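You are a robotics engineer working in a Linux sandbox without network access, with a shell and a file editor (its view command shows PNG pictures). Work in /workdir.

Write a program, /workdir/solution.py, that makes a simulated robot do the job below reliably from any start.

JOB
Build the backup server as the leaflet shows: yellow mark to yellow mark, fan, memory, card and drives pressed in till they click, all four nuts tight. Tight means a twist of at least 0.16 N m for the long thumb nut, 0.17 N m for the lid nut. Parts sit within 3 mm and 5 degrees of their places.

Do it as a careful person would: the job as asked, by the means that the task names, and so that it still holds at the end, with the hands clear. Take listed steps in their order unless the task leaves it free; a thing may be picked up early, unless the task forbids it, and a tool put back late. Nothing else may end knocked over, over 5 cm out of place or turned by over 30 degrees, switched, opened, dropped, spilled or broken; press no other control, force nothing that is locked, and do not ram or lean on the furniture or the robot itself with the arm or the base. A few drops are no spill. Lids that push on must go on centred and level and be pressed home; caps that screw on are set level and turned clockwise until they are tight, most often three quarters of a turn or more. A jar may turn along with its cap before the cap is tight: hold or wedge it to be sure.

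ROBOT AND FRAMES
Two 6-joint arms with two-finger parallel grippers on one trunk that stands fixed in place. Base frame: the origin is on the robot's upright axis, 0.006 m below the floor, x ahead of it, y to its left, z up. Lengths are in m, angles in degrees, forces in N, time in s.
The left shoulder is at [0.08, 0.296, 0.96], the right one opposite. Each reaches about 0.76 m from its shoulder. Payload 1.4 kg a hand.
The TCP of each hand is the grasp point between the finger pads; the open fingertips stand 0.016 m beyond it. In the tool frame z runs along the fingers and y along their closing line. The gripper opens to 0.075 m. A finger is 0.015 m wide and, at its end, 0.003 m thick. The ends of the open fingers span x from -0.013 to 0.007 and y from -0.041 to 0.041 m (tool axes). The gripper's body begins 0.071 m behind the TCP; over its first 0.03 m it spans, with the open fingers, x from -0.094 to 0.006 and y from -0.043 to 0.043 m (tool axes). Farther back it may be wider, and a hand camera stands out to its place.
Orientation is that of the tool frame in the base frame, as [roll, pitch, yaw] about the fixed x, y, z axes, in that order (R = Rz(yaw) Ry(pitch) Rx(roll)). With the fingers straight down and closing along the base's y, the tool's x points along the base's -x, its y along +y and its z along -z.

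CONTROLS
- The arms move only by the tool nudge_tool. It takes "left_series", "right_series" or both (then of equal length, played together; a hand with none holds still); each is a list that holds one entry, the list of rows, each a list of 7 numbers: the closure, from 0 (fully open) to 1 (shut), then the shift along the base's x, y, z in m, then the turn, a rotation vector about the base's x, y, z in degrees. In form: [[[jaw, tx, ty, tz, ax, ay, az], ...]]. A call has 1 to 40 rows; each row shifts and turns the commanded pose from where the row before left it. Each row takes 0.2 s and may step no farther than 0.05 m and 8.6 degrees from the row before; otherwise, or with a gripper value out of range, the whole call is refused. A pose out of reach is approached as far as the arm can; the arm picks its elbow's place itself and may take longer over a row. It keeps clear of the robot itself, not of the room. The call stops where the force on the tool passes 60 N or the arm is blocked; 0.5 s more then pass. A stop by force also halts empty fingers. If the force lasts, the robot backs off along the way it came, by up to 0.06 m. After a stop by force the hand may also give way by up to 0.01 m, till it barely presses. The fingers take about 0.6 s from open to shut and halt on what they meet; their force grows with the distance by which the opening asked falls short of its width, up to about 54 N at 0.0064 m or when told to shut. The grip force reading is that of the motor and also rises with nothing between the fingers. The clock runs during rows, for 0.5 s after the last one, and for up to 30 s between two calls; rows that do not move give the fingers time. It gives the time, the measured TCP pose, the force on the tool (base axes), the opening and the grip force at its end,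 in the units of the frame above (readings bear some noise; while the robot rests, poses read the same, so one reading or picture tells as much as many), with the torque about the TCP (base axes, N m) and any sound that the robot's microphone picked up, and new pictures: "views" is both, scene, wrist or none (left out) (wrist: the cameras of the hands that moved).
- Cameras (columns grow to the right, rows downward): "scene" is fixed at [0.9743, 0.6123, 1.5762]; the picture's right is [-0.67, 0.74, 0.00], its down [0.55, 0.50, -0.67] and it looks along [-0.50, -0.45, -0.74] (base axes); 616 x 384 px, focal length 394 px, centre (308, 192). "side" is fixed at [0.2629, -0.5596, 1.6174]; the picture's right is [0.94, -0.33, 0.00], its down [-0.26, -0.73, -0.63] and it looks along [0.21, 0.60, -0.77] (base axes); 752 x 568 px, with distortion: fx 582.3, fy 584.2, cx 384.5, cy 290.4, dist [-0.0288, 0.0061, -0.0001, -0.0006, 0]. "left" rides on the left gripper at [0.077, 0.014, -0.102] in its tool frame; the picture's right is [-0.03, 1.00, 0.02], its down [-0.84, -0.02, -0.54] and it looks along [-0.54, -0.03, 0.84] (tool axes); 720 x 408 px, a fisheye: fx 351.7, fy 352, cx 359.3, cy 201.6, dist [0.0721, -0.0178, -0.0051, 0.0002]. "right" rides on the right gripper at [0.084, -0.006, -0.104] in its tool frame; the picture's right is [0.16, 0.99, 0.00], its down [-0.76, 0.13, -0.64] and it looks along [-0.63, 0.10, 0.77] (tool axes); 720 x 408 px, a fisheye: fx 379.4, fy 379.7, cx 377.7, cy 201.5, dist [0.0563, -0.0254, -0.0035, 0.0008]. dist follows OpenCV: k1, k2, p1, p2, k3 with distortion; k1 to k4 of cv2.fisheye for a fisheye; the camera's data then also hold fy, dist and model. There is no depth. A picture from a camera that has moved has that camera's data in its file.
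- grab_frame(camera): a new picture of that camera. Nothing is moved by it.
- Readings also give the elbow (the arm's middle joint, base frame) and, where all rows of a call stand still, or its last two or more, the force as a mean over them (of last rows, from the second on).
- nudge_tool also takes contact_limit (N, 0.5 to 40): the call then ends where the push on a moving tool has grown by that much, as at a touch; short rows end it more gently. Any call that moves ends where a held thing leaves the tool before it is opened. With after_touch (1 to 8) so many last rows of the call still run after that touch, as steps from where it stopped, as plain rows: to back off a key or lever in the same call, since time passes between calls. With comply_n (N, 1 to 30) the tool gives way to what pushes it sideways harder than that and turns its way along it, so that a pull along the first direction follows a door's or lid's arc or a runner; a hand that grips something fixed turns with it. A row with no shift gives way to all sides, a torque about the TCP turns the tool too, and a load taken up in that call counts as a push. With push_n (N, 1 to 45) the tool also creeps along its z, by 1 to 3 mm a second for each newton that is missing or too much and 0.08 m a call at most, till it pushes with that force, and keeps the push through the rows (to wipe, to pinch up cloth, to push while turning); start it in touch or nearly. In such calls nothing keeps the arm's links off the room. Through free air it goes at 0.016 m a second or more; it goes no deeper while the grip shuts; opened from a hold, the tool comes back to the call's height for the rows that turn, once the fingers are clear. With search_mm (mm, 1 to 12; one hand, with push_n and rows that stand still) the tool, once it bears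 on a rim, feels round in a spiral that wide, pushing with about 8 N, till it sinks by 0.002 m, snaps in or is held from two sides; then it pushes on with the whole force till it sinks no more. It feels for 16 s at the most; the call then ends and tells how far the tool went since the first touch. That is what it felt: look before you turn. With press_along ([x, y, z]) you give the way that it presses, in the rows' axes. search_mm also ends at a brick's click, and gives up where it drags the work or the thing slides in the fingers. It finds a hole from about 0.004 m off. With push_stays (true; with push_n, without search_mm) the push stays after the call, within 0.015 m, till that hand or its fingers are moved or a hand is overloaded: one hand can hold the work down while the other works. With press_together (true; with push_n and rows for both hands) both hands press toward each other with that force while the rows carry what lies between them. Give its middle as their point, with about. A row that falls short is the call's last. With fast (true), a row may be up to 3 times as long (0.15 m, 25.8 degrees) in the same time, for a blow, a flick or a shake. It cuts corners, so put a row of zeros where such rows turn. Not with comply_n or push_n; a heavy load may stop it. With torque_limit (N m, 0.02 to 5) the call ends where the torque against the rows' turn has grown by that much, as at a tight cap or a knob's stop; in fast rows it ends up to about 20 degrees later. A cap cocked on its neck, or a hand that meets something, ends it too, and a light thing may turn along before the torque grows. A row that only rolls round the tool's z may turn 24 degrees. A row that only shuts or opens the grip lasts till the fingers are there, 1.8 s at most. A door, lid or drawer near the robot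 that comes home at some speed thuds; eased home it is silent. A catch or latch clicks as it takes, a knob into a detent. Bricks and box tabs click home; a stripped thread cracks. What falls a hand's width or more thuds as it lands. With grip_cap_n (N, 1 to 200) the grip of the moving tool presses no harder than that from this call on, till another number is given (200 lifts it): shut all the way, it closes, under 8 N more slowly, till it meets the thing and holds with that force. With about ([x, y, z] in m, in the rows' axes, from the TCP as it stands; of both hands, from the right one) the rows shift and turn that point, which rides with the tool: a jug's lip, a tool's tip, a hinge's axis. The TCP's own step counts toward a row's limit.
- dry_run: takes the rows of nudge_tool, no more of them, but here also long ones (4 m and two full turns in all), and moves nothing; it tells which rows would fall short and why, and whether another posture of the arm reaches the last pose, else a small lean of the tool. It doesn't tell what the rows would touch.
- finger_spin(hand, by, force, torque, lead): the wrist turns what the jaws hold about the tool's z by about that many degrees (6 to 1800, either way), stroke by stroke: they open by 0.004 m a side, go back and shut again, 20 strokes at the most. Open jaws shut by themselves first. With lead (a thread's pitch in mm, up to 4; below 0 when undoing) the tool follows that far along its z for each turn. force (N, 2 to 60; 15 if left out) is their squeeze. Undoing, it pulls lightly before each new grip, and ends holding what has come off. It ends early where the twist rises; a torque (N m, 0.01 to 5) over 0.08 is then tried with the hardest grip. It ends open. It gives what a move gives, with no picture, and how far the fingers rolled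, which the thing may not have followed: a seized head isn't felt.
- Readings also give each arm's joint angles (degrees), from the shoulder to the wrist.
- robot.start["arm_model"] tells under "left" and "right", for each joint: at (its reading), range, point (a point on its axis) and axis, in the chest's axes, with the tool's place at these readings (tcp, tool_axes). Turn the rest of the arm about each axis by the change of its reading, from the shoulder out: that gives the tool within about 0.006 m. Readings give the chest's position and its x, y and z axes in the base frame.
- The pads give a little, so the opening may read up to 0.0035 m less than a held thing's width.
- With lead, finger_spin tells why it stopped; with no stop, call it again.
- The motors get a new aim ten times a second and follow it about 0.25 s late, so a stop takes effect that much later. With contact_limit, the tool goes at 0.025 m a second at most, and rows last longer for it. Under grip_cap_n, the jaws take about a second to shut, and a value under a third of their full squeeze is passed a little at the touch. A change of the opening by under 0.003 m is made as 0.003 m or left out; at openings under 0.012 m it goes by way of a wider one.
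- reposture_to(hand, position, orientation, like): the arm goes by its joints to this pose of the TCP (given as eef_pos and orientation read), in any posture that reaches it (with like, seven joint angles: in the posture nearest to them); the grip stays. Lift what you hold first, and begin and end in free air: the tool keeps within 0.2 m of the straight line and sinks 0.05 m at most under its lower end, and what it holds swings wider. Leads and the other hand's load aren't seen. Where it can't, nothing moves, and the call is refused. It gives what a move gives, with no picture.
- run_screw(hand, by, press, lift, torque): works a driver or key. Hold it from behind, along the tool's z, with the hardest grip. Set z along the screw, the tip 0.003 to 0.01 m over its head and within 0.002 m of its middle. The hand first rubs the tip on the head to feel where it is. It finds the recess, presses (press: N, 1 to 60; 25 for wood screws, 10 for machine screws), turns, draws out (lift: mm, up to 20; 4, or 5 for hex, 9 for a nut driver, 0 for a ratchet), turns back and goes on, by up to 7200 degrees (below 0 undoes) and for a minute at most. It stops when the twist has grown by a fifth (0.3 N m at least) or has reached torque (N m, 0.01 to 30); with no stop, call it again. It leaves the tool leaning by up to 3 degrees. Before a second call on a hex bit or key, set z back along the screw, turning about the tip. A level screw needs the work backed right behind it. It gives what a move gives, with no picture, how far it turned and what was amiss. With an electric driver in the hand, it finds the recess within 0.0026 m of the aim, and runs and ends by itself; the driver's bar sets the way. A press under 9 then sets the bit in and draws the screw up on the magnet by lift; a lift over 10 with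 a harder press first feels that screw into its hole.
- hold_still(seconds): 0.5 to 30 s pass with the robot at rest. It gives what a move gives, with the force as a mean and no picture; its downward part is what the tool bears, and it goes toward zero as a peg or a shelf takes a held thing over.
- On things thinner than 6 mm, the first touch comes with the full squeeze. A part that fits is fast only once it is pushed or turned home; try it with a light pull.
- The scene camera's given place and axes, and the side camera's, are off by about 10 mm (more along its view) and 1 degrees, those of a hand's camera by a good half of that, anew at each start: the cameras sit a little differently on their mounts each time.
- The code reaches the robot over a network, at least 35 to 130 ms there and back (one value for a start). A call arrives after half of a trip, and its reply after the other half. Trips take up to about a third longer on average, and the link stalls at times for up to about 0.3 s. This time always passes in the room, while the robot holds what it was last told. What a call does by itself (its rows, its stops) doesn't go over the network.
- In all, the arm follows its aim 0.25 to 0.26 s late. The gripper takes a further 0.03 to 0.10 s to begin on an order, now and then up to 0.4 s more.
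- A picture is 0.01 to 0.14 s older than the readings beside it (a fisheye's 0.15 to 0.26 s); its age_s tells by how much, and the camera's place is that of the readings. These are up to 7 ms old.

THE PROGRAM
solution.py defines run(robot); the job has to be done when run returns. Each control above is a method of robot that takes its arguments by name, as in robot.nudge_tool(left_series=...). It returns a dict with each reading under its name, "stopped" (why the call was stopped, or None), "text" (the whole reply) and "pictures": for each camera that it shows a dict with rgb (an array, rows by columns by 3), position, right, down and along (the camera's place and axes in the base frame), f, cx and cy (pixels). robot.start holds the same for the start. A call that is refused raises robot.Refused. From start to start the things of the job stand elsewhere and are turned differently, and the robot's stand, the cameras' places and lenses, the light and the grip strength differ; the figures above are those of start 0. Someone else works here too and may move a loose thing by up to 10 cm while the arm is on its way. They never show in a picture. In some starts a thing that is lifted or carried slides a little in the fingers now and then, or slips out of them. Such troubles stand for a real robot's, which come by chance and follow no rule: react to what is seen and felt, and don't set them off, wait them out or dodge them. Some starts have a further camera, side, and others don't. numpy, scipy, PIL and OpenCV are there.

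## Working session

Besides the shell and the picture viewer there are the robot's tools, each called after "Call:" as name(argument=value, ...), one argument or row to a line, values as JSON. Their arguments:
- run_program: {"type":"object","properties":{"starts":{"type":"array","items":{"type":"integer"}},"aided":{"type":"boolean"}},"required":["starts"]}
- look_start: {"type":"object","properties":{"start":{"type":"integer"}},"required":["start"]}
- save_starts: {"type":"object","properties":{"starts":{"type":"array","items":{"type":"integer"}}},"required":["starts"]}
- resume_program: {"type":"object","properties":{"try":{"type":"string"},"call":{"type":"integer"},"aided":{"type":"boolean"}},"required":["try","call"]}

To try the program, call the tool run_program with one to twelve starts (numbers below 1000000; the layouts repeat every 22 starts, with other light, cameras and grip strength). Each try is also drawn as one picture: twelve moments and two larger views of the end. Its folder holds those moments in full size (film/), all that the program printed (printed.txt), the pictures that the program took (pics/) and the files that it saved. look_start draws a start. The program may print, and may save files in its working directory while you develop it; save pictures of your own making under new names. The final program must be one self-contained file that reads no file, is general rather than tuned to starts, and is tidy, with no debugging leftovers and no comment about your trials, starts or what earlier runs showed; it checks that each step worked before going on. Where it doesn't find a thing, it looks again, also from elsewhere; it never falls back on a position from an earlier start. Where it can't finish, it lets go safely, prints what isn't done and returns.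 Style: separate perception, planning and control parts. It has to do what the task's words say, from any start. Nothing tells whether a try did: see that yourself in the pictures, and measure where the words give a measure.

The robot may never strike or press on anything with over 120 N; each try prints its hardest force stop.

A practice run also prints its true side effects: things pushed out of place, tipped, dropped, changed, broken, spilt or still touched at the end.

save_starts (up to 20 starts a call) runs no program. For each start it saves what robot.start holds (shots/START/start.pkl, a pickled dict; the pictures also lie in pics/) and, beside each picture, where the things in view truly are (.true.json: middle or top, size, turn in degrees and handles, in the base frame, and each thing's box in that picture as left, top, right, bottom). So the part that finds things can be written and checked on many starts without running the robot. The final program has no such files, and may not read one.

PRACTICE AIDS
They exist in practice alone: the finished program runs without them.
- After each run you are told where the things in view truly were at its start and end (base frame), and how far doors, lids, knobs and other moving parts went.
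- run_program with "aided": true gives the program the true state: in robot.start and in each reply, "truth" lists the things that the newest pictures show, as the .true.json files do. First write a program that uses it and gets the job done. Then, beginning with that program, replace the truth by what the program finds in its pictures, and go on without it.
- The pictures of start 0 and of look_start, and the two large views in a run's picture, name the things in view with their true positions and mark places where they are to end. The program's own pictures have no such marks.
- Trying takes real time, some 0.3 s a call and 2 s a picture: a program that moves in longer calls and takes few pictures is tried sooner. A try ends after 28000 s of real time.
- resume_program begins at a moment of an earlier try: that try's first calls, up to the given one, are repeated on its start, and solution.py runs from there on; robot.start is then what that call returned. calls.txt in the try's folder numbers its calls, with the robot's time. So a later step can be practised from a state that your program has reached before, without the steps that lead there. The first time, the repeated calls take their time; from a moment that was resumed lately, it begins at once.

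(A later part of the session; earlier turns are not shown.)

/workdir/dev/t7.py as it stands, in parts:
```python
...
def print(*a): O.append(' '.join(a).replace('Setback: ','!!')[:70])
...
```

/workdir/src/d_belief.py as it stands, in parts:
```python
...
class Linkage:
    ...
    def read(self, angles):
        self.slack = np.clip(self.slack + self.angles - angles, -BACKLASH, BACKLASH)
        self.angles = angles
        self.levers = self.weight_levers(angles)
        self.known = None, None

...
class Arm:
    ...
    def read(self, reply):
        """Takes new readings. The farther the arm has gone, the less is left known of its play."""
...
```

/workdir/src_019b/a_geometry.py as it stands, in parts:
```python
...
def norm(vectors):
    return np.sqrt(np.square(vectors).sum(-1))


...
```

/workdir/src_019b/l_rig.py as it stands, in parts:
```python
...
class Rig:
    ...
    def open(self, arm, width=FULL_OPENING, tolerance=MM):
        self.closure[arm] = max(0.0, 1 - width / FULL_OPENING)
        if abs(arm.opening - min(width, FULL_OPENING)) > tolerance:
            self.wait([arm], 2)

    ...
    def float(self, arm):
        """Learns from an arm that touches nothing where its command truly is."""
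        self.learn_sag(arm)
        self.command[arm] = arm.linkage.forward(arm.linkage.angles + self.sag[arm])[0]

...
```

```bash
cd /workdir; sed -n '/^def raised/,$p' src/h_paths.py | head -120; cat src/j_itinerary.py
```

```text
def raised(arm, pose, height, reserve=1.0):
    """The pose that much higher, tilted or drawn in as little as the arm needs to get there."""
    away = outward(arm, pose[:3, 3])
    choices = sorted(pairs((0, 6, -6, 12, -12, 20, -20, 35), (0, 0.015, 0.04, 0.09)), key=lambda c: abs(c[0]) + 400 * c[1])
    for tilt, pull in choices:
        result = shift(*Z * height - away * pull) @ turned_about(pose, pose[:3, 3], np.cross(away, Z), tilt)
        if np.isfinite(strain(arm, result, reserve)):
            return result
    return pose


def joint_line(arm, start, end, stride):
    """Angles from start (left out) to end, in steps that move the hand by about the stride."""
    steps = steps_through(arm.linkage.forward(np.linspace(start, end, 7))[0])
    count = int(6 * max(norm(steps[:, :3]).max(), 0.2 * norm(steps[:, 3:]).max()) / stride) + 1
    return np.linspace(start, end, count + 1)[1:]


def route(scene, arm, goal, opening):
    """Joint angles to pass through, so that the tool comes to the goal without touching anything."""
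    if not np.isfinite(strain(arm, goal, 0)):
        raise Setback(f'the {arm.name} arm cannot reach that far')
    neighbour, opening = taken_by(scene.other(arm)), max(opening, arm.opening)
    bodies = scene.bodies(without=[arm.load]) + [OFF_LIMITS]
    heights = 0.03, 0.06, 0.1, 0.15, 0.21
    sides = [[end] + [raised(arm, end, height) for height in heights] for end in (arm.linkage.pose, goal)]
    stops = arm.linkage.angles_for(np.array(sides[0] + sides[1]))
    first, last = 0, len(sides[0])
    stops[first] = arm.linkage.angles
    drawn_in = (stops[first] + stops[last]) / 2
    drawn_in[1:4] = arm.linkage.angles_for(polar_pose(arm, 0, 0.28, 0.98))[1:4]
    stops = np.vstack([stops, drawn_in])
    places = arm.linkage.truly(stops)[0][:, :3, 3]

    def room(angles):
        spheres = arm_spheres(arm, angles, opening)
        return np.minimum(gaps(spheres, bodies), sphere_gaps(spheres, neighbour))

    at_ends = room(stops[[first, last]])

    @lru_cache(maxsize=None)
    def shortfall(a, b):
        if a == b:
            return 0.0
        angles = joint_line(arm, stops[a], stops[b], 0.018)
        from_ends = norm(arm.linkage.truly(angles)[0][:, None, :3, 3] - places[[first, last]])
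        return (np.minimum(0.02, (at_ends + 0.2 * from_ends).min(1) - 2 * MM) - room(angles)).max()

    ways = [(first, a, via, b, last) for a, b in pairs(range(last), range(last, 2 * last)) for via in (a, 2 * last)]
    ways.sort(key=lambda way: scene.varied(10 * norm(np.diff(places[list(way)], axis=0)).sum()))
    for allowance in 0, 0.005, 0.011:
        for way in ways:
            if all(shortfall(way[k], way[k + 1]) <= allowance for k in (0, 3, 1, 2)):
                return stops[list(dict.fromkeys(way))]
    raise Setback(f'the {arm.name} arm finds no free way')


def outposts(thing):
    """A few points just outside a thing's corners."""
    model = thing.kind.model
    corners = thinned(model.corners, model.radius / 2) * thing.scale
    return carry(shift(z=2 * MM) @ thing.pose, corners + 2 * MM * unit(corners - model.middle * Z) * (1, 1, 0))


def vantages(scene, arm, points):
    """Tool poses, best first, from which the arm's camera sees the points and the server, from another side than the other's."""
    other, middle = scene.other(arm), points.mean(0)
    bearings = turn(Z, range(0, 360, 20))[:, None] @ turn(Y, (112, 125, 140)) @ turn(Z, -90)
    eyes = (shift(*middle) @ bearings.reshape(-1, 1, 4, 4) @ [shift(z=-d) for d in (0.2, 0.245, 0.285, 0.33)]).reshape(-1, 4, 4)
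    cameras = eyes[:, None] @ (turn(Z, range(0, 360, 30))[:, None] @ turn(X, (-20, -11, -2))).reshape(-1, 4, 4)
    bodies, to_cameras = scene.bodies(without=[arm.load]), inverse(cameras)

    def seen(point):
        blockers = [body._replace(pose=shift(*-point) @ body.pose) for body in bodies + [other.body()]]
        right, down, _ = np.moveaxis(unit(carry(to_cameras, [point])[..., 0, :]), -1, 0)
        above_fingers = (down > -0.48) & (down < 0.05) & (abs(right) < 0.72)
        return above_fingers & np.isinf(cast(blockers, unit(eyes[:, :3, 3] - point))[0])[:, None]

    shares = [np.mean([seen(point) for point in group], 0) for group in (points, np.vstack(list(map(outposts, scene.landmarks()))))]
    alike = eyes[:, :3, 2] @ unit(middle - other.camera.pose[:3, 3])
    costs = scene.varied(2 * np.square(alike) + 15 * norm(eyes[:, :3, 3] - middle))[:, None]
    tools = cameras.reshape(-1, 4, 4) @ inverse(arm.camera.local)
    costs = (costs - 2 * np.log(shares[0] + 0.05) - 1.5 * np.log(shares[1] + 0.05)).ravel() + 0.3 * strain(arm, tools, 1)
    neighbour = taken_by(other) + (0, 0, -0.02, 0.02)
    order = np.argsort(costs)[:np.isfinite(costs).sum()]
    for batch in np.array_split(order, 1 + len(order) // 40):
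        spheres = arm_spheres(arm, arm.linkage.angles_for(tools[batch]), FULL_OPENING)
        for index in np.flatnonzero(gaps(spheres, bodies + [OFF_LIMITS]) > 0.02):
            if sphere_gaps(spheres[index][None], neighbour)[0] > 0.02:
                yield tools[batch[index]]


# =============================================================================
# Planning: a part's way to its seat, by way of the table or the other hand if need be
# =============================================================================

DETOUR = 6.0
SEAT, STAND, LAY, HAND_OVER = 'seat', 'stand', 'lay', 'hand over'
# The cost of the whole way, the hold it begins with, what is done first, and with which twin, resting pose or hold.
Move = namedtuple('Move', 'cost hold action target')
DETOURS = {STAND: (SINK, FAN, LID, THUMB_NUT, LID_NUT), LAY: (THUMB_NUT, LID_NUT), HAND_OVER: (PROCESSOR, SINK, FAN, *ON_EDGE)}
AROUND_HAND = np.moveaxis(np.mgrid[-160:170:6, -110:110:6, -290:80:6], 0, -1).astype(np.float32) * MM


def reach_costs(arm, places):
    """How awkward it is to take hold of something at each of these places from above."""
    tilts = np.arange(0, 60, 8)
    poses = turn(Z, heading((places - arm.linkage.root).T))[:, None] @ turn(Y, 180 - tilts)
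    poses[..., :3, 3] = places[:, None] + 0.04 * Z
    return (strain(arm, poses) + np.square(tilts / 16)).min(1)


def resting_poses(scene, part, giver, takers, bodies, lie):
    """Poses in which the giver can leave a part in the open for one of the takers, and how cramped each is."""
    def disc(radius):
        return cv2.getStructuringElement(cv2.MORPH_ELLIPSE, (2 * int(radius / CELL) + 1,) * 2)

    heights, outline = ground(bodies, CHART + scene.table.pose[:3, 3]), carry(lie, part.kind.model.skin) * (1, 1, 0)
    level = cv2.morphologyEx(heights, cv2.MORPH_GRADIENT, disc(min(outline.max(0)[:2].min(), 0.05) + 0.02)) < 1.5 * MM
    server = [thing.body() for thing in (scene.frame, scene.lid) if thing.found and thing is not part]
    floor = (heights < scene.table.pose[2, 3] + 0.01) & (ground(server, CHART) == 0) & (scene.overhang(CHART) < 0)
    if scene.lid.parent is scene.frame:
        floor |= abs(heights - scene.lid.pose[2, 3]) < 6 * MM
    aside, boards = CHART @ scene.edge[:3, 1], [thing.middle @ scene.edge[:3, 1] for thing in scene.things[:3] if thing.found]
    cells = 3 * np.argwhere((level & floor & (aside > min(boards) - 0.1) & (aside < max(boards) + 0.1))[::3, ::3])
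    places = (CHART + heights[..., None] * Z)[tuple(cells.T)]
    turns = turn(Z, range(0, 360, 15))
    feet = places[:, None, None] + carry(turns, thinned(outline, 0.012))
    under = np.ravel_multi_index(np.rint((feet - CHART[0, 0]) / CELL).astype(int).T[:2], heights.shape, 'clip').T
    costs = np.exp(np.minimum(scene.overhang(feet).max(-1) / 0.012 + 3, 9))
    for margin, weight in (0.01, 3000), (0.028, 80), (0.055, 25):
        costs += weight * np.maximum(cv2.dilate(heights, disc(margin)).ravel()[under].max(-1) - places[:, 2:] - MM, 0)
    taking = np.min([reach_costs(arm, places) + grasps.costs.min() for arm, grasps in takers.items()], 0)
    chosen = []
    for index in np.argsort(costs.min(1) + taking + 0.4 * reach_costs(giver, places))[:400]:
        if len(chosen) < 10 and all(norm(places[index] - places[other]) > 0.035 for other in chosen):
            chosen.append(index)
    if not chosen:
        raise Setback(f'there is no room to set the {part.kind.name} down')
    poses = np.array([shift(*places[index]) for index in chosen])[:, None] @ turns @ lie
    return poses.reshape(-1, 4, 4), costs[chosen].ravel()


def set_down_costs(scene, arm, part, poses, widths, takers, bodies, lie=np.eye(4)):
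    """For each grasp the least cost of leaving the part for one of the takers' grasps, and the resting pose for that."""
    rests, costs = resting_poses(scene, part, arm, takers, bodies, lie)
    taking = []
    for taker, (grasps, spans, onward) in takers.items():
        onward = onward + np.square(slant(lie @ grasps) / 60)
        best = np.argsort(onward)[:16]
        taking.append(onward[best] + holding_costs(taker, rests[:, None] @ grasps[best], opening_for(spans[best]), bodies, 0.035))
    costs = scene.varied(costs + np.hstack(taking).min(1))
    rests, costs = (array[costs <= costs.min() + 12] for array in (rests, costs))
    costs = costs[:, None] + holding_costs(arm, rests[:, None] @ poses, widths + PICK_SPREAD, bodies, 0.025, MM)
    return costs.min(0) + np.square(slant(lie @ poses) / 40), rests[costs.argmin(0)]


def grasps_all_round(arm, part):
    """The grasps on a part; those on a round one from four sides."""
    (poses, widths, costs), sides = grasps_for(arm, part), turn(Z, range(0, 360, 90 if part.kind.round else 360))
    return Grasps((sides[:, None] @ poses).reshape(-1, 4, 4), *np.tile([widths, costs], len(sides)))


@lru_cache(maxsize=None)
def room_round(arm):
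    """The gap to the half-open hand, at each point of a grid in the tool's axes."""
    room = np.ones(AROUND_HAND.shape[:3], np.float32)
    for sphere in hand_spheres(arm, 24).astype(np.float32):
        room = np.minimum(room, norm(AROUND_HAND - sphere[:3]) - 1.35 * sphere[3])
    return room


def meeting_poses(scene):
    """Poses, turned every way, that a part may have between the two hands."""
    random, poses = np.random.default_rng(0), np.tile(np.eye(4), (6000, 1, 1))
    poses[:, :3, :3] = Rotation.from_quat(random.standard_normal((len(poses), 4))).as_matrix()
    poses[:, :3, 3] = random.uniform((0.3, -0.1, 0.17), (0.48, 0.1, 0.26), (len(poses), 3))
    return scene.table.pose @ poses


def meeting_ease(scene, arm, poses):
    """How easily (0 to 1) the arm holds a part, for each grasp and each meeting pose."""
    meetings = meeting_poses(scene)
    costs = [strain(arm, meetings @ pose) + 0.3 * strain(arm, meetings @ (pose @ shift(z=-APPROACH))) for pose in poses]
    return np.exp(-0.6 * np.float32(costs))


def meeting_pose(scene, giving, taking):
    """Where a part can best pass from one hold to the other, if anywhere."""
    holds, bodies = (giving, taking), scene.bodies(without=[giving.arm.load]) + [OFF_LIMITS]
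    ease = np.prod([meeting_ease(scene, hold.arm, [hold.pose])[0] for hold in holds], 0)
    for pose in meeting_poses(scene)[np.argsort(-ease)[:min(np.count_nonzero(ease), 60)]]:
        a, b = (arm_spheres(arm, arm.linkage.angles_for(pose @ grasp @ [shift(), shift(z=-APPROACH)]), opening_for(width), False)
                for arm, grasp, width in holds)
        if gaps(np.hstack([a, b]), bodies).min() > 0.02 and sphere_gaps(a, b[0]).min() > 0:
            return pose
    return None


class Itinerary:
    """What it costs to get a part into a seat from any grasp: at once, by setting it down, or by handing it over."""

    def __init__(self, scene, part, seat):
        self.scene, self.part, self.seat = scene, part, seat
        self.grasps, self.direct = {arm: grasps_all_round(arm, part) for arm in scene.arms}, {}
        for arm in scene.arms:
            poses, widths, costs = grasps_for(arm, part)
            self.direct[arm] = np.resize(self.seating(arm, poses, widths)[0] + costs, len(self.grasps[arm].costs))
        self.least = min(costs.min() for costs in self.direct.values())

    def seating(self, arm, poses, widths):
        """For each grasp the cost of seating the part with it, and the twin of the seat for that."""
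        costs = seat_costs(self.scene, arm, self.part, self.seat, poses, widths)
        return costs.min(0), self.part.kind.twins[costs.argmin(0)]

    @cached_property
    def ease(self):
        return {arm: meeting_ease(self.scene, arm, grasps.poses) for arm, grasps in self.grasps.items()}

    def handovers(self, arm, poses, ease):
        """The cost of passing the part from each of these grasps to each of the other hand's."""
        other, rows = self.scene.other(arm), []
        for pose in poses:
            spheres = placed(hand_spheres(other, 24), inverse(pose) @ self.grasps[other].poses)
            cells = np.moveaxis(spheres[..., :3] - AROUND_HAND[0, 0, 0], -1, 0) / (6 * MM)
            rows.append((map_coordinates(room_round(arm), cells, order=1, cval=1) - 1.35 * spheres[..., 3]).min(1))
        choice = ease @ self.ease[other].T
        costs = DETOUR + 8 * np.exp(-np.array(rows) / (7 * MM)) + 1 / (choice + 0.01)
        return np.where((np.array(rows) > 3 * MM) & (choice > 0.1), costs, np.inf)

    @cached_property
    def relayed(self):
        """For each grasp the cost of getting to the seat with up to two handovers."""
        left, right = self.scene.arms
        links, costs = self.handovers(left, self.grasps[left].poses, self.ease[left]), self.direct
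        for _ in range(2):
            onward = {left: (links + costs[right]).min(1), right: (links.T + costs[left]).min(1)}
            costs = {arm: np.minimum(self.direct[arm], self.grasps[arm].costs + onward[arm]) for arm in onward}
        return costs

    def handing_over(self, arm, poses, widths):
        """For each grasp the cost of getting to the seat by way of the other hand, and that hand's hold."""
        other = self.scene.other(arm)
        costs = self.handovers(arm, poses, meeting_ease(self.scene, arm, poses)) + self.relayed[other]
        return costs.min(1), [Hold(other, self.grasps[other].poses[k], self.grasps[other].widths[k]) for k in costs.argmin(1)]

    def standing(self, arm, poses, widths):
        """For each grasp the cost of getting to the seat by standing the part somewhere, and the resting pose."""
        takers = {taker: grasps._replace(costs=self.direct[taker] + DETOUR) for taker, grasps in self.grasps.items()}
        return set_down_costs(self.scene, arm, self.part, poses, widths, takers, self.scene.bodies(without=[self.part]))

    def laying(self, arm, poses, widths):
        """The same for a nut that is first laid on its side, so that it can be taken at a slant and then stood up."""
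        part, onward = self.part, self.least + 2 * DETOUR + 4
        takers = {taker: grasps._replace(costs=np.where(abs(slant(grasps.poses) - 45) < 6, grasps.costs + onward, np.inf))
                  for taker, grasps in self.grasps.items()}
        radius, _, length = part.kind.model.corners.max(0) * part.scale
        lie, spins = shift(-length / 2, 0, radius) @ turn(Y, 90), turn(Z, -heading(poses[:, :3, 2].T))
        costs, rests = set_down_costs(self.scene, arm, part, spins @ poses, widths, takers, self.scene.bodies(without=[part]), lie)
        return costs, rests @ spins

    def moves(self, action, arm, grasps):
        """The moves of one sort from these grasps, the best first."""
        poses, widths, costs = grasps
        held = inverse([squared(self.part.kind, local) for local in inverse(poses)])
        onward = {SEAT: self.seating, STAND: self.standing, LAY: self.laying, HAND_OVER: self.handing_over}[action]
        further, targets = onward(arm, held, widths)
        for k in np.argsort(costs + further)[:min(np.isfinite(costs + further).sum(), 12)]:
            if action != HAND_OVER or meeting_pose(self.scene, Hold(arm, held[k], widths[k]), targets[k]) is not None:
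                yield Move(costs[k] + further[k], Hold(arm, poses[k], widths[k]), action, targets[k])

    def best_move(self, starts):
        """The best first move from any of these grasps, given for each arm."""
        moves = [Move(np.inf, None, None, None)]
        floor = self.least + min((grasps.costs.min() for grasps in starts.values()), default=np.inf)
        for (action, detours), arm in pairs(((SEAT, 0), (STAND, 1.2), (HAND_OVER, 2), (LAY, 3)), starts):
            if cheapest(moves).cost > floor + detours * DETOUR and (action == SEAT or self.part.kind in DETOURS[action]):
                moves += itertools.islice(self.moves(action, arm, starts[arm]), 1)
        return cheapest(moves)

    def best_hold(self):
        """The hold that is best in the seat itself."""
        if not np.isfinite(self.least):
            raise Setback(f'no hand gets to the {self.part.kind.name} in its seat')
        arm = min(self.direct, key=lambda arm: self.direct[arm].min())
        best = self.scene.varied(self.direct[arm]).argmin()
        return Hold(arm, self.grasps[arm].poses[best], self.grasps[arm].widths[best])

    def from_rest(self):
        starts = {}
        for arm in self.scene.arms:
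            costs, poses = pick_costs(self.scene, arm, self.part)
            able = np.isfinite(costs)
            if able.any():
                starts[arm] = Grasps(poses[able], grasps_for(arm, self.part).widths[able], costs[able])
        return self.best_move(starts)

    def from_hold(self, hold):
        return self.best_move({hold.arm: Grasps(hold.pose[None], np.array([hold.width]), np.zeros(1))})
```

```bash
cd /workdir; cat src/i_grasps.py; cat src/k_frame.py
```

```text
# =============================================================================
# Planning: grasps
# =============================================================================

# Tool poses in a thing's axes, the widths between the fingers, and how much worse than the best each is.
Grasps = namedtuple('Grasps', 'poses widths costs')
Hold = namedtuple('Hold', 'arm pose width')
APPROACH = 0.035
PICK_SPREAD, RELEASE_SPREAD = 0.016, 0.007


@lru_cache(maxsize=None)
def grasps_of(arm, kind, scale):
    """All the ways in which the hand can close on a kind of thing."""
    rows = []
    for (middle, width, line, bites, cost), sign, lean in pairs(kind.pinches, SIDES, range(-180, 180, 10)):
        along = turn(line, lean)[:3, :3] @ (-X if line is Z else -Z)
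        for rank, bite in enumerate(bites):
            pose = shift(*np.array(middle) * scale * MM + along * (bite * MM - FINGER_REACH))
            pose[:3, :3] = np.array([np.cross(sign * line, along), sign * line, along]).T
            if sign > 0 or not kind.round:
                rows.append((pose, width * scale * MM, cost + 0.5 * rank))
    poses, widths, costs = map(np.array, zip(*rows))
    body = [Body(kind.model, np.eye(4), scale)]
    free = hand_gaps(arm, poses, widths + 3 * MM, body) > -0.5 * MM
    for back in 0.5 * APPROACH, APPROACH:
        free &= hand_gaps(arm, poses @ shift(z=-back), widths + PICK_SPREAD, body) > 0
    return Grasps(poses[free], widths[free], costs[free])


def crowding_costs(arm, poses, costs, openings, bodies, squeeze=0.0):
    """The costs of tool poses (any array of them), raised by how little room there is to come to them."""
    openings, costs = np.broadcast_to(openings, poses.shape[:-2]), costs + np.zeros(poses.shape[:-2])
    for back in 0, 0.7 * APPROACH:
        left = np.isfinite(costs)
        costs[left] += np.where(hand_gaps(arm, poses[left] @ shift(z=-back), openings[left], bodies) > -squeeze, 0, np.inf)
    left = np.isfinite(costs)
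    costs[left] += np.logaddexp(0, -hand_gaps(arm, poses[left], openings[left], bodies, 0.16) / (2.5 * MM))
    return costs


def holding_costs(arm, poses, openings, bodies, rise, squeeze=0.0):
    """How awkward tool poses are to come to, to close or open at, and to rise from."""
    costs = strain(arm, poses) + 0.3 * (strain(arm, poses @ shift(z=-APPROACH), 0.2) + strain(arm, shift(z=rise) @ poses, 0.2))
    return crowding_costs(arm, poses, costs, openings, bodies + [OFF_LIMITS], squeeze)


def slant(poses):
    """How far the fingers are from pointing straight down, in degrees."""
    return np.degrees(np.arccos(np.clip(-poses[..., 2, 2], -1, 1)))


def grasps_for(arm, thing):
    return grasps_of(arm, thing.kind, round(thing.scale * 50) / 50)


def present_hold(arm):
    return Hold(arm, inverse(arm.load.local), arm.opening + 2 * MM)


def twins_of(thing):
    """The turns that leave a thing as it is; a round one's begin where its y is level."""
    up = thing.pose[2, :3]
    return thing.kind.twins @ turn(Z, heading(up) if thing.kind.round else 0)


def squared(kind, local):
    """The pose, in the tool's axes, that a part takes when the pads close on it at a slant."""
    faces = local[:3, :3] * np.sign(local[1, :3])
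    face = unit(Y - local[1, 2] * local[:3, 2]) if kind.round else faces[:, faces[1].argmax()]
    pinched = PADS if abs(face @ local[:3, 2]) > 0.7 else PADS - face * ((PADS - local[:3, 3]) @ face)
    return shift(y=-pinched[1]) @ turned_about(local, pinched, unit(np.cross(face, Y)), angle_between(face, Y))


def opening_for(width):
    return np.minimum(1.15 * width + PICK_SPREAD, FULL_OPENING)


def pick_costs(scene, arm, part, without=()):
    """For each grasp the cost of taking the part from where it lies, and the tool's pose in the part's axes.

    Where the arm cannot come square to the part, it may come tipped or turned a little: the part then gives."""
    grasps, bodies = grasps_for(arm, part), scene.bodies(without=[part, *without])
    costs, poses = np.full(len(grasps.costs), np.inf), grasps.poses.copy()
    pads = part.pose @ twins_of(part)[:, None] @ grasps.poses @ shift(*PADS)
    stiffness = 4 if part.kind is PROCESSOR else 2.5 if part.kind in ON_EDGE else 0.7
    skews = sorted((stiffness * ((tip / 8) ** 2 + (twist / 9) ** 2), tip, twist) for tip, twist in pairs(range(-24, 25, 8), range(-24, 25, 12)))
    for extra, tip, twist in skews:
        if costs.min() > extra + 2:
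            trials = turn(Z, twist) @ pads @ turn(X, tip)
            trials[..., 3] = pads[..., 3]
            trials = trials @ shift(*-PADS)
            found = holding_costs(arm, trials, opening_for(grasps.widths), bodies, 0.035) + np.square(slant(trials) / 60) + extra
            better = found.min(0) < costs
            costs[better], poses[better] = found.min(0)[better], inverse(part.pose) @ trials[found.argmin(0), range(len(costs))][better]
    return scene.varied(costs + grasps.costs), poses


def leverage_costs(seat, poses):
    """How much worse a part goes into its seat with each grasp than with one straight over its middle."""
    off_centre = norm(carry(poses, [FINGERTIPS])[:, 0, :2])
    below_rim = np.maximum(seat.depth - carry(poses, BLADE_CORNERS)[..., 2].min(1) / MM, 0)
    pressing = (off_centre / 0.024) ** (4 if seat.kind in THIN else 2) + np.square(below_rim)
    return np.square(slant(poses) / 18) + (seat.kind is FAN) * (slant(poses) / 32) ** 4 + seat.clicks * pressing


def seat_costs(scene, arm, part, seat, poses, widths):
    """For each twin of the part and each grasp the cost of putting the part into the seat."""
    tools = scene.seat_pose(seat) @ part.kind.twins[:, None] @ poses
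    costs = holding_costs(arm, tools, widths + RELEASE_SPREAD, scene.bodies(without=[part]), (seat.depth + 15) * MM, 3 * MM)
    return costs + leverage_costs(seat, poses)


def widest_stroke(scene, nut, seat):
    """The hold on a nut, and the falling angles about its stud, with which a hand can turn it farthest at a go."""
    bodies, pinch = scene.bodies(without=[nut]), nut.kind.pinches[0]
    angles, options = np.arange(720, 0, -15), []
    for arm, lean in pairs(scene.arms, (0, 8, 16, 25, 34, 42)):
        tips = (pinch.middle[2] * scene.scale - pinch.bites[0]) * MM
        hold = Hold(arm, shift(z=tips) @ turn(Y, 180 - lean) @ shift((3.5 - 0.2 * lean) * MM, 0, -FINGER_REACH),
                    pinch.width * scene.scale * MM)
        poses = scene.seat_pose(seat) @ turn(Z, angles) @ hold.pose
        costs, own = holding_costs(arm, poses, hold.width + PICK_SPREAD, bodies, 0.01), scene.varied(lean / 8)
        for first, last in itertools.combinations(range(len(angles)), 2):
            options.append((own + costs[first:last + 1].sum() / 3 - (last - first), hold, angles[first:last + 1]))
    cost, hold, angles = cheapest(options)
    if not np.isfinite(cost):
        raise Setback(f'no hand can turn the {nut.kind.name}')
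    return hold, angles


def touch_on(scene, part, seat, aside=np.zeros(3)):
    """The hold in which shut fingertips stand best on the top of a part, crosswise if it is narrow."""
    top = shift(*aside + part.kind.model.corners[:, 2].max() * scene.scale * Z)
    poses = top @ turn(Z, range(0, 360, 15))[:, None] @ turn(Y, range(150, 211, 10)) @ shift(z=-FINGER_REACH)
    poses, bodies = poses.reshape(-1, 4, 4), scene.bodies(without=[part])
    costs = np.array([holding_costs(arm, part.pose @ poses, 0.0, bodies, 0.02) for arm in scene.arms])
    costs += np.square(slant(poses) / 12) + 2 * np.square(poses[:, :3, 0] @ unit(np.array(seat.slot, float)))
    if not np.isfinite(costs.min()):
        raise Setback(f'no hand gets to the top of the {part.kind.name}')
    side, index = np.unravel_index(costs.argmin(), costs.shape)
    return Hold(scene.arms[side], poses[index], 0.0)


# =============================================================================
# Planning: where the frame and the parts board have to stand
# =============================================================================

FRAME_BLOCK = Model([box(130, 98, (0, 110), BLACK)], spacing=500)
HOPELESS = 45.0


def footprint_gaps(thing, poses, body):
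    """How far, seen from above, an oblong thing at each of the poses stays from a body (below 0: overlap)."""
    half = thing.kind.model.corners.max(0) * thing.scale
    hull = ConvexHull(carry(body.pose, body.model.corners * body.scale)[:, :2])
    own = carry(poses, [half * (a, b, 0) for a, b in pairs(SIDES, SIDES)])[..., :2]
    theirs = carry(inverse(poses), np.pad(hull.points[hull.vertices], ((0, 0), (0, 1))))
    return np.maximum((own @ hull.equations[:, :2].T + hull.equations[:, 2]).min(-2).max(-1),
                      (np.maximum(theirs.min(-2), -theirs.max(-2)) - half)[..., :2].max(-1))


def least_costs(poses, choices):
    """For each pose of a thing the cost of the best choice: an arm, tool poses in the thing's axes, and their own costs."""
    least = np.full(len(poses), HOPELESS)
    for arm, tools, costs in choices:
        for tool, cost in zip(tools[costs < HOPELESS], costs[costs < HOPELESS]):
            better = least > cost
            least[better] = np.minimum(least[better], cost + 1.6 * strain(arm, poses[better] @ tool))
    return least


def building_costs(scene, seat, poses):
    """How awkward a seat is to fill with the frame at each of these poses."""
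    part, choices = scene.parts[SEATS.index(seat)], []
    server = [scene.frame] + [rider for rider in scene.riders(scene.frame) if rider.kind is not seat.kind
                              or norm(step_between(rider.pose, scene.seat_pose(seat))[:3]) > 0.01]
    for arm in scene.arms:
        grasps, widths, costs = grasps_for(arm, part)
        fetching = DETOUR * (1 if part.kind in DETOURS[STAND] else 2)
        if part.found and len(part.kind.twins) == 1:
            fetching = np.minimum(pick_costs(scene, arm, part, server)[0], fetching)
        elif part.middle[1] * arm.side > 0:
            fetching = 0
        costs = costs + fetching + leverage_costs(seat, grasps) + part.kind.round * (slant(grasps) / 10.5) ** 3
        tools = scene.seat_pose(seat) @ part.kind.twins[::3 if part.kind.round else 1, None] @ grasps
        costs = crowding_costs(arm, tools, costs, widths + RELEASE_SPREAD, [thing.body() for thing in server], 3 * MM)
        choices.append((arm, inverse(scene.frame.pose) @ shift(z=0.01) @ tools, costs))
    return least_costs(poses, choices)


def fetching_costs(scene, part, poses):
    """How awkward a part is to take with the parts board at each of these poses, be it on the board or behind it."""
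    if part.parent is scene.board:
        itineraries, choices = [Itinerary(scene, part, seat) for seat in SEATS if seat.kind is part.kind], []
        for arm in scene.arms:
            grasps = grasps_all_round(arm, part).poses
            onward = np.mean([np.minimum(way.direct[arm], 2 * DETOUR + min(way.least, 15)) for way in itineraries], 0)
            choices.append((arm, part.local @ grasps, onward + np.square(slant(part.pose @ grasps) / 25)))
        return least_costs(poses, choices)
    arm, riders = scene.arms[int(part.middle[1] < 0)], scene.riders(scene.board)
    costs, grasps = pick_costs(scene, arm, part, riders)
    tools = scene.board.pose @ inverse(poses) @ part.pose @ grasps[costs.argmin()]
    hindered = hand_gaps(arm, tools, FULL_OPENING, [rider.body() for rider in riders]) < 0.015
    return np.minimum(np.where(hindered, pick_costs(scene, arm, part)[0].min(), costs.min()), HOPELESS)


def swept(way):
    """The poses all along a way over the table."""
    legs = [between(a, b, int(norm(step_between(a, b) * (1, 1, 0, 0, 0, 0.15)) / 0.012) + 1) for a, b in zip(way, way[1:])]
    return np.concatenate(legs)


def in_the_way(scene, way):
    """The loose parts that the frame would run into, or end up crowding."""
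    def crowded(part):
        room = footprint_gaps(scene.frame, np.array([way[0], *swept(way)]), part.body())
        return room.min() < min(room[0] - 2 * MM, 0.018 if part.parent is scene.table else 0.003)

    return [part for part in scene.loose_parts() if part is not scene.lid and crowded(part)]


def sliding_ways(scene, thing, obstacles, overhang, costs_at):
    """Poses through which a thing can slide to where it costs less, the best first, with how the cost changes."""
    cells, start = np.moveaxis(np.mgrid[-24:11, -16:17, -18:19], 0, -1), (24, 16, 18)
    poses = turn(Z, 6 * cells[..., 2]) @ thing.pose
    poses[..., :3, 3] = thing.pose[:3, 3] + cells * (0.01, 0.01, 0)
    room = np.min([footprint_gaps(thing, poses, other.body()) for other in obstacles if other.found], 0, initial=NEAR)
    safety = np.minimum(overhang - scene.overhang(carry(poses, thing.kind.model.corners * thing.scale)).max(-1),
                        footprint_gaps(thing, poses, scene.leaflet_body()) - 0.012)
    tolls = np.where(safety > min(safety[start] - MM, 0), 0.25 * np.exp(-room / (5 * MM)), np.inf)
    neighbours = np.moveaxis(np.mgrid[-1:2, -1:2, -1:2], 0, -1)
    strides, efforts = 0.12 * norm(neighbours * (1, 1, 3)), np.where(cells.any(-1), np.inf, 0)
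    for _ in range(45):
        efforts = np.minimum(efforts, tolls + grey_erosion(efforts, structure=-strides, mode='nearest'))
    goals = np.argwhere((efforts < HOPELESS) & (room > 0.003) & (safety > 0) & (cells.sum(-1) % 2 == 1))
    staying, *costs = costs_at(np.array([thing.pose, *poses[tuple(goals.T)]]))
    changes = costs + efforts[tuple(goals.T)] - staying
    for index in np.argsort(changes):
        path = [goals[index]]
        while tuple(path[-1]) != start:
            options = np.clip(path[-1] + neighbours[strides > 0], 0, np.array(efforts.shape) - 1)
            path.append(options[(efforts[tuple(options.T)] + strides[strides > 0]).argmin()])
        yield changes[index], [thing.pose] + [poses[tuple(cell)] for cell in path[:-1:2][::-1]]


def first_leg(way):
    """As much of a way as the hands can do in one hold."""
    turns = np.abs([np.degrees(step_between(way[0], pose)[5]) for pose in way])
    return way if turns.max() < 50 else way[:np.argmax(turns > turns.max() / 2 - 4) + 1]


def frame_way(scene, stage):
    """The frame's way to where the arms do this stage best, and the later ones well; none if it stands well enough."""
    def costs_at(poses):
        return sum((1 if seat in stage else 0.5) * building_costs(scene, seat, poses) for seat in SEATS[SEATS.index(stage[0]):])

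    ways = itertools.islice(sliding_ways(scene, scene.frame, (scene.board, scene.lid_board, scene.lid), -0.012, costs_at), 40)
    return cheapest([(-4, []), *((cost + sum(2 if part.kind.round else 4 for part in in_the_way(scene, way)), way)
                                 for cost, way in ways)])[1]


def board_way(scene, seats):
    """The parts board's way to where the parts for these seats are within easy reach; none if they are."""
    board = scene.board
    parts = [part for part in scene.loose_parts() if any(part.kind is seat.kind for seat in seats)]
    obstacles = [thing for thing in scene.things if thing.parent is scene.table and thing is not board]
    handles = [(arm, *sliding_grasps(scene, arm, board)[::2]) for arm in scene.arms]

    def costs_at(poses):
        upheaval = 15 * norm((poses - board.pose)[:, :3, 3]) + 6 * norm((poses - board.pose)[:, :3, 0])
        return upheaval + 0.5 * least_costs(poses, handles) + sum(fetching_costs(scene, part, poses) for part in parts)

    return cheapest([(-6, []), *itertools.islice(sliding_ways(scene, board, obstacles, 0.06, costs_at), 1)])[1]


def way_aside(scene, part, way, hold=None):
    """The hold (unless it is given) and the resting pose with which a part is best put out of the frame's way."""
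    bodies = scene.bodies(without=[part]) + [Body(FRAME_BLOCK, pose, scene.scale) for pose in swept(way)[::-4]]
    options, takers = [(np.inf, None, None)], {arm: grasps_all_round(arm, part) for arm in scene.arms}
    takers = {arm: grasps._replace(costs=grasps.costs + slant(grasps.poses) / 15) for arm, grasps in takers.items()}
    for arm in [hold.arm] if hold else scene.arms:
        costs, poses = (np.zeros(1), hold.pose[None]) if hold else pick_costs(scene, arm, part)
        best = np.argsort(costs)[:20]
        widths = np.array([hold.width]) if hold else grasps_for(arm, part).widths[best]
        onward, rests = set_down_costs(scene, arm, part, poses[best], widths, takers, bodies)
        options += [(cost, Hold(arm, *grasp), rest) for cost, rest, *grasp in zip(costs[best] + onward, rests, poses[best], widths)]
    cost, hold, rest = cheapest(options)
    if not np.isfinite(cost):
        raise Setback(f'the {part.kind.name} cannot be put out of the way')
    return hold, rest


def sliding_grasps(scene, arm, thing):
    """The grasps on the frame's posts or the parts board's block, as far as what rides on the thing leaves room."""
    poses, widths, _ = grasps_for(arm, thing)
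    poses, riders = poses.copy(), [part.body() for part in scene.riders(thing)]
    poses[:, :2, 3] *= thing.scale / (round(thing.scale * 50) / 50)
    costs = crowding_costs(arm, thing.pose @ poses, np.square((slant(poses) - 15) / 35), widths + 2 * PICK_SPREAD, riders)
    return Grasps(poses, widths, costs)


def sliding_holds(scene, thing, way):
    """Holds by which a thing can be slid all along a way: the frame by two posts, the board by its block."""
    bodies, options = scene.bodies(without=[thing, *scene.riders(thing)]), []
    for arm in scene.arms:
        poses, widths, costs = sliding_grasps(scene, arm, thing)
        costs = scene.varied(costs + holding_costs(arm, np.array(way)[:, None] @ poses, widths + 2 * PICK_SPREAD, bodies, 0.03).max(0))
        options.append([(costs[k], Hold(arm, poses[k], widths[k])) for k in np.argsort(costs)[:40] if np.isfinite(costs[k])])
    if thing is scene.board and any(options):
        return [cheapest(sum(options, []))[1]]

    def cost(choice):
        (left_cost, left), (right_cost, right) = choice
        return left_cost + right_cost + 10 * abs((way[0] @ (left.pose + right.pose))[1, 3] / 2 - way[0][1, 3])

    for (_, left), (_, right) in sorted(pairs(*options), key=cost):
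        if norm(step_between(left.pose, right.pose)[:3]) > 0.1:
            spheres = (arm_spheres(arm, arm.linkage.angles_for(way @ pose), 0.04) for arm, pose, _ in (left, right))
            if min(sphere_gaps(a[None], b + (0, 0, 0, 0.01))[0] for a, b in zip(*spheres)) >= NEAR:
                return [left, right]
    raise Setback(f'no hand gets a hold on the {thing.kind.name}')
```

```bash
cd /workdir/dev; cat rb.py; grep -n "def \|^[A-Za-z.]*=" logs.py | cut -c1-150; sed -n '/^SEATS/,/^STAGES/p' ../src/b_models.py; grep -n "^Seat\|^THIN\|^ON_EDGE\|^SLOTS\|^BAYS" ../src/b_models.py
```

```text
# rb.py RUN_start from to : rub tables (x y z | aim | fz)
import sys,re,numpy as np
t=open('/workdir/runs/%s/rub.txt'%sys.argv[1]).read()
for m in re.finditer(r'#(\d+) \n(.*?\]\])',t,re.S):
    if int(sys.argv[2])<=int(m[1])<=int(sys.argv[3]):
        A=np.array([[float(x) for x in r.replace('[',' ').replace(']',' ').split()] for r in m[2].split('\n')])
        print('#'+m[1],' '.join('(%.1f,%.1f,%.1f|%.0f,%.0f|F%.0f)'%tuple(c[[0,1,2,6,7,10]]) for c in A.T))
2:def wrap(cls,name):
3:    def deco(f):
6:D.o=[]; D.bear=[]; D.pics=True
7:def short(th): return th.kind.name.split()[-1][:5]
9:def _(s,go,node,f,*a,**k):
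13:def _(s,go,arms):
16:def _(s,go,arms,things):
20:def mmdeg(o): return np.r_[o[:3]*1e3,np.degrees(o[3:])].round(1)
21:def true_off(sc,part,seat):
24:def flush():
29:def _(s,go):
32:def _(s,go,aim,force):
35:def _(s,go,arm,points):
39:def _(s,go,hold,part):
42:def _(s,go,paths,stride=0,force=np.zeros(3),*a,**k):
48:def _(s,go,angles,push,**k):
51:def print(*a,**k):
56:def gs(h): return '%s(lean %.0f off %.0f wedge %.0f)'%(h.arm.name[0],slant(h.pose),1e3*norm(carry(h.pose,FINGERTIPS)[:2]),90-angle_between(h.pose[:
57:def true_err(sc,th):
63:def _(s,go):
66:def _(s,go,step,*a,**k):
69:def _(s,go,seat,arms,**k):
75:def _(s,go,hold,part): say('* pick #%d'%D.n,short(part),gs(hold),'slant %.0f'%slant(part.pose@hold.pose)); go(); say('  in hand',sb(inverse(hold.po
77:def _(s,go,arm,t): say('* hand over #%d'%D.n,gs(t)); go(); say('  in hand',sb(inverse(t.pose),t.arm.load.local).round(1))
79:def _(s,go,arm,rest): p=arm.load; go(); say('* set down #%d'%D.n,rest[:3,3],'off',sb(rest,p.pose)[:3].round(),true_err(s.scene,p))
81:def _(s,go,th,way): go(); say('* slid #%d'%D.n,short(th),*[np.r_[p[:2,3],heading(p[:,0])] for p in(way[0],way[-1])],'off',sb(way[-1],th.pose).round
83:def _(s,go,*a): r=go(); say('  pressed #%d'%D.n,s.rig.clicked,'hindered'*r); return r
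85:def _(s,go): go(); checkpoint((D.job,s),'ov%d'%SEATS.index(s.seat))
87:def _(s,go): D.job=s; go()
88:FAST=eval(open('/workdir/dev/fast.txt').read())
90:def _(s,go,seat):
93:def _(s,go,seat): return go() or SEATS.index(seat) in FAST
SEATS = [Seat(PROCESSOR, (-20, 0, 18), 2.5, 5),
         Seat(SINK, (-20, 0, 22.4), 14.5, 10),
         *(Seat(THUMB_NUT, (-20 + a * 44, 0, 26.5), 11, 8.3) for a in SIDES),
         Seat(FAN, (-20, 0, 43.4), 4, 2.8, True),
         *(Seat(MEMORY, (-20, a * 60, 13.4), 8.6, 7.3, True, (66.5, 0, 0)) for a in SIDES),
         Seat(CARD, (-103, 0, 13.4), 8.6, 7.3, True, (0, 20, 0)),
         *(Seat(DRIVE, (x, 0, 12), 30, 24, True, (0, 50, 0)) for x in (72, 102)),
         Seat(LID, (0, 0, 96), 13, 3),
         *(Seat(LID_NUT, (a * 120, a * 88, 100), 9.6, 7.5) for a in SIDES)]
STAGES = COOLING, SLOTS, BAYS, CLOSING = SEATS[:5], SEATS[5:8], SEATS[8:10], SEATS[10:]
136:THIN = MEMORY, CARD
137:ON_EDGE = *THIN, DRIVE
141:Seat = namedtuple('Seat', 'kind place depth entered clicks slot', defaults=[False, (0, 0, 0)])
```

```bash
cd /workdir/dev; sed -n 1,95p logs.py | cut -c1-260; cat fast.txt
```

```text
# dev logging by wrapping
def wrap(cls,name):
    def deco(f):
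        old=getattr(cls,name); setattr(cls,name,lambda s,*a,**k:f(s,lambda:old(s,*a,**k),*a,**k))
    return deco
D.o=[]; D.bear=[]; D.pics=True
def short(th): return th.kind.name.split()[-1][:5]
@wrap(Sight,'believe')
def _(s,go,node,f,*a,**k):
    if isinstance(node,Thing): D.o.append('%s:%s %.2f/%d d%.1f'%(s.arm.name[0],short(node),f.score,f.count,norm(sb(s.relative(node,1)[0],f.pose)[:3])))
    return go()
@wrap(Rig,'sights')
def _(s,go,arms):
    D.sights=go(); pickle.dump(s.scene,open('sc_%d.pkl'%D.n,'wb')); return D.sights
@wrap(Rig,'look')
def _(s,go,arms,things):
    D.o=[]; r=go(); say('  #%d look'%D.n,*D.o,*['MISS '+short(t) for t in things if t not in r])
    for si in D.sights: cv2.imwrite('o_%d%s.jpg'%(D.n,si.arm.name[0]),overlay(si,[t for t in things if t.found],k=2)[...,::-1])
    return r
def mmdeg(o): return np.r_[o[:3]*1e3,np.degrees(o[3:])].round(1)
def true_off(sc,part,seat):
    try: return (true_rel(sc,part)-np.r_[seat.place,0,0]).round(1)
    except Exception: return None
def flush():
    if D.bear:
        with open('rub.txt','a') as f: print('#%d'%D.n,'\n',np.array2string(np.array(D.bear).round(1).T,max_line_width=400),file=f)
        say('     strokes',len(D.bear),'z',' '.join('%.1f'%b[2] for b in D.bear)); D.bear=[]
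@wrap(Fitting,'look')
def _(s,go):
    flush(); b=mmdeg(s.offset()); r=go(); say('     was',b[:3],'est',mmdeg(s.offset()),'true',true_off(s.scene,s.part,s.seat)); return r
@wrap(Fitting,'bear')
def _(s,go,aim,force):
    go(); D.bear.append(np.r_[mmdeg(s.offset()),aim[:2]*1e3,force[:2],s.arm.force[2]])
@wrap(Hands,'watch')
def _(s,go,arm,points):
    t=time.process_time(); r=go(); e=arm.camera.pose[:3,3]-points.mean(0); o=s.scene.other(arm).camera.pose[:3,3]-points.mean(0)
    say('  vantage',r,'el %.0f d %.2f apart %.0f cpu %.1f'%(90-angle_between(e,Z),norm(e),angle_between(e,o),time.process_time()-t)); return r
@wrap(Hands,'grip')
def _(s,go,hold,part):
    say('  miss',sb(part.pose@hold.pose,hold.arm.tool.pose).round(1)); go(); say('  width %.1f/%.1f'%(hold.arm.opening*1e3,hold.width*1e3),D.last[hold.arm.name+'_gripper_force'])
@wrap(Rig,'lead')
def _(s,go,paths,stride=0,force=np.zeros(3),*a,**k):
    r=go()
    if norm(force)>8:
        for arm,p in paths.items(): say('     press',force[2],sb(p[-1],arm.tool.pose).round(1),arm.force)
    return r
@wrap(Spanner,'twist')
def _(s,go,angles,push,**k):
    T0=s.arm.torque[2]; r=go(); say('     twist %.0f'%np.ptp(angles),'T %.2f>%.2f'%(T0,r),'lag',sb(s.tool_at(angles[-1]),s.arm.tool.pose).round(1),'h %.1f'%(s.height*1e3),'grip',D.last[s.arm.name+'_gripper_force'],'t',D.t,'F',s.arm.force); return r
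_print=print
def print(*a,**k):
    if k: return _print(*a,**k)
    flush(); say('!! #%d'%D.n,*a)
    if isinstance(sys.exc_info()[1],ValueError): say('!! TRACE',traceback.format_exc())
    if not a[0].startswith('Setback'): _print(*a)
def gs(h): return '%s(lean %.0f off %.0f wedge %.0f)'%(h.arm.name[0],slant(h.pose),1e3*norm(carry(h.pose,FINGERTIPS)[:2]),90-angle_between(h.pose[:3,1],Z))
def true_err(sc,th):
    try:
        f=[t for t in D.truth if t['name']=='server frame'][0]; G=true_poses(f,FRAME,f['size'][0]/.26)[0]@inverse(sc.frame.pose); m=carry(G,th.middle)
        t=min((t for t in D.truth if t['name'].endswith(th.kind.name)),key=lambda t:norm(m-t['centre'])); return round(1e3*norm((m-t['centre'])[:2])),round(angle_between(th.pose[:3,2],Z)),t['tilt']
    except Exception: return 999,0,0
@wrap(Job,'look_round')
def _(s,go):
    go(); E={t:true_err(s.scene,t) if t.found else None for t in s.scene.things}; say('* survey #%d scale %.3f'%(D.n,s.scene.scale),*['%s:%s'%(short(t),e) for t,e in E.items() if not e or e[0]>12 or abs(e[1]-e[2])>9]); checkpoint(s,'survey')
@wrap(Job,'persist')
def _(s,go,step,*a,**k):
    i=step==s.install; n=SEATS.index(a[0]) if i else step.__name__; say('* STEP' if i else '  step',n,a[0].kind.name if i else ''); r=go(); checkpoint(s,'p%s'%n); return r
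@wrap(Job,'inspect')
def _(s,go,seat,arms,**k):
    p=s.placed[seat]
    try: go()
    finally:
        if seat in s.placed: say('* => %s est %.1f %.1f %.1f'%(short(p),*np.array(s.errors(seat,p))*(1e3,1e3,1)),'true',true_off(s.scene,p,seat),'click',s.clicked[seat])
@wrap(Hands,'pick')
def _(s,go,hold,part): say('* pick #%d'%D.n,short(part),gs(hold),'slant %.0f'%slant(part.pose@hold.pose)); go(); say('  in hand',sb(inverse(hold.pose),part.local).round(1))
@wrap(Hands,'hand_over')
def _(s,go,arm,t): say('* hand over #%d'%D.n,gs(t)); go(); say('  in hand',sb(inverse(t.pose),t.arm.load.local).round(1))
@wrap(Hands,'set_down')
def _(s,go,arm,rest): p=arm.load; go(); say('* set down #%d'%D.n,rest[:3,3],'off',sb(rest,p.pose)[:3].round(),true_err(s.scene,p))
@wrap(Hands,'slide')
def _(s,go,th,way): go(); say('* slid #%d'%D.n,short(th),*[np.r_[p[:2,3],heading(p[:,0])] for p in(way[0],way[-1])],'off',sb(way[-1],th.pose).round()[[0,1,5]])
@wrap(Hands,'press_on')
def _(s,go,*a): r=go(); say('  pressed #%d'%D.n,s.rig.clicked,'hindered'*r); return r
@wrap(Fitting,'come_over')
def _(s,go): go(); checkpoint((D.job,s),'ov%d'%SEATS.index(s.seat))
@wrap(Job,'build')
def _(s,go): D.job=s; go()
FAST=eval(open('/workdir/dev/fast.txt').read())
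@wrap(Job,'screw_down')
def _(s,go,seat):
    if SEATS.index(seat) not in FAST: go()
@wrap(Job,'is_home')
def _(s,go,seat): return go() or SEATS.index(seat) in FAST
()
```

```bash
cd /workdir/dev; cat > q11.py <<'E'
import glob,re,numpy as np
R=[]
for f in glob.glob('/workdir/runs/01[6-9]_*/rub.txt'):
    t=open(f).read()
    for m in re.finditer(r'#(\d+) \n(.*?\]\])',t,re.S):
        A=np.array([[float(x) for x in r.replace('[',' ').replace(']',' ').split()] for r in m[2].split('\n')]).T
        for a,b in zip(A,A[1:]):
            d=np.linalg.norm(b[8:10]); w=b[6:8]-a[:2]; L=np.linalg.norm(w)
            if L>0.8 and abs(d-0.5)>0.06 and abs(b[2]-a[2])<1.5:
                R.append((d,L,(b[6:8]-b[:2])@w/L,np.linalg.norm(b[6:8]-b[:2])))
R=np.array(R); print(len(R))
for lo,hi in (0,.3),(.3,.7),(.7,1),(1,1.3),(1.3,1.7),(1.7,2.2),(2.2,2.7),(2.7,4):
    r=R[(R[:,0]>=lo)&(R[:,0]<hi)]; print(lo,hi,len(r),'L %.1f'%r[:,1].mean(),'lag pct',np.percentile(r[:,2],[2,10,50,90]).round(1),'miss',np.percentile(r[:,3],[50,90,98]).round(1))
E
python q11.py
```

```text
1989
0 0.3 136 L 2.2 lag pct [0.  0.5 1.3 3.6] miss [1.4 3.8 6.4]
0.3 0.7 341 L 2.5 lag pct [-1.2 -0.3  1.   3.3] miss [1.3 3.5 6.3]
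0.7 1 505 L 2.8 lag pct [-1.7 -0.3  1.2  3. ] miss [1.6 3.6 5.8]
1 1.3 375 L 3.8 lag pct [-2.2 -0.2  1.8  4.1] miss [2.4 4.5 6.5]
1.3 1.7 392 L 4.7 lag pct [-2.1 -0.6  2.   4.8] miss [2.8 5.4 7.3]
1.7 2.2 180 L 5.2 lag pct [-3.7 -1.2  2.4  6.4] miss [ 3.7  7.2 10.1]
2.2 2.7 35 L 6.8 lag pct [-0.1  2.6  5.4  7.5] miss [5.6 8.1 8.6]
2.7 4 25 L 6.1 lag pct [ 1.7  2.6  5.3 11. ] miss [ 5.6 11.1 12.4]
```

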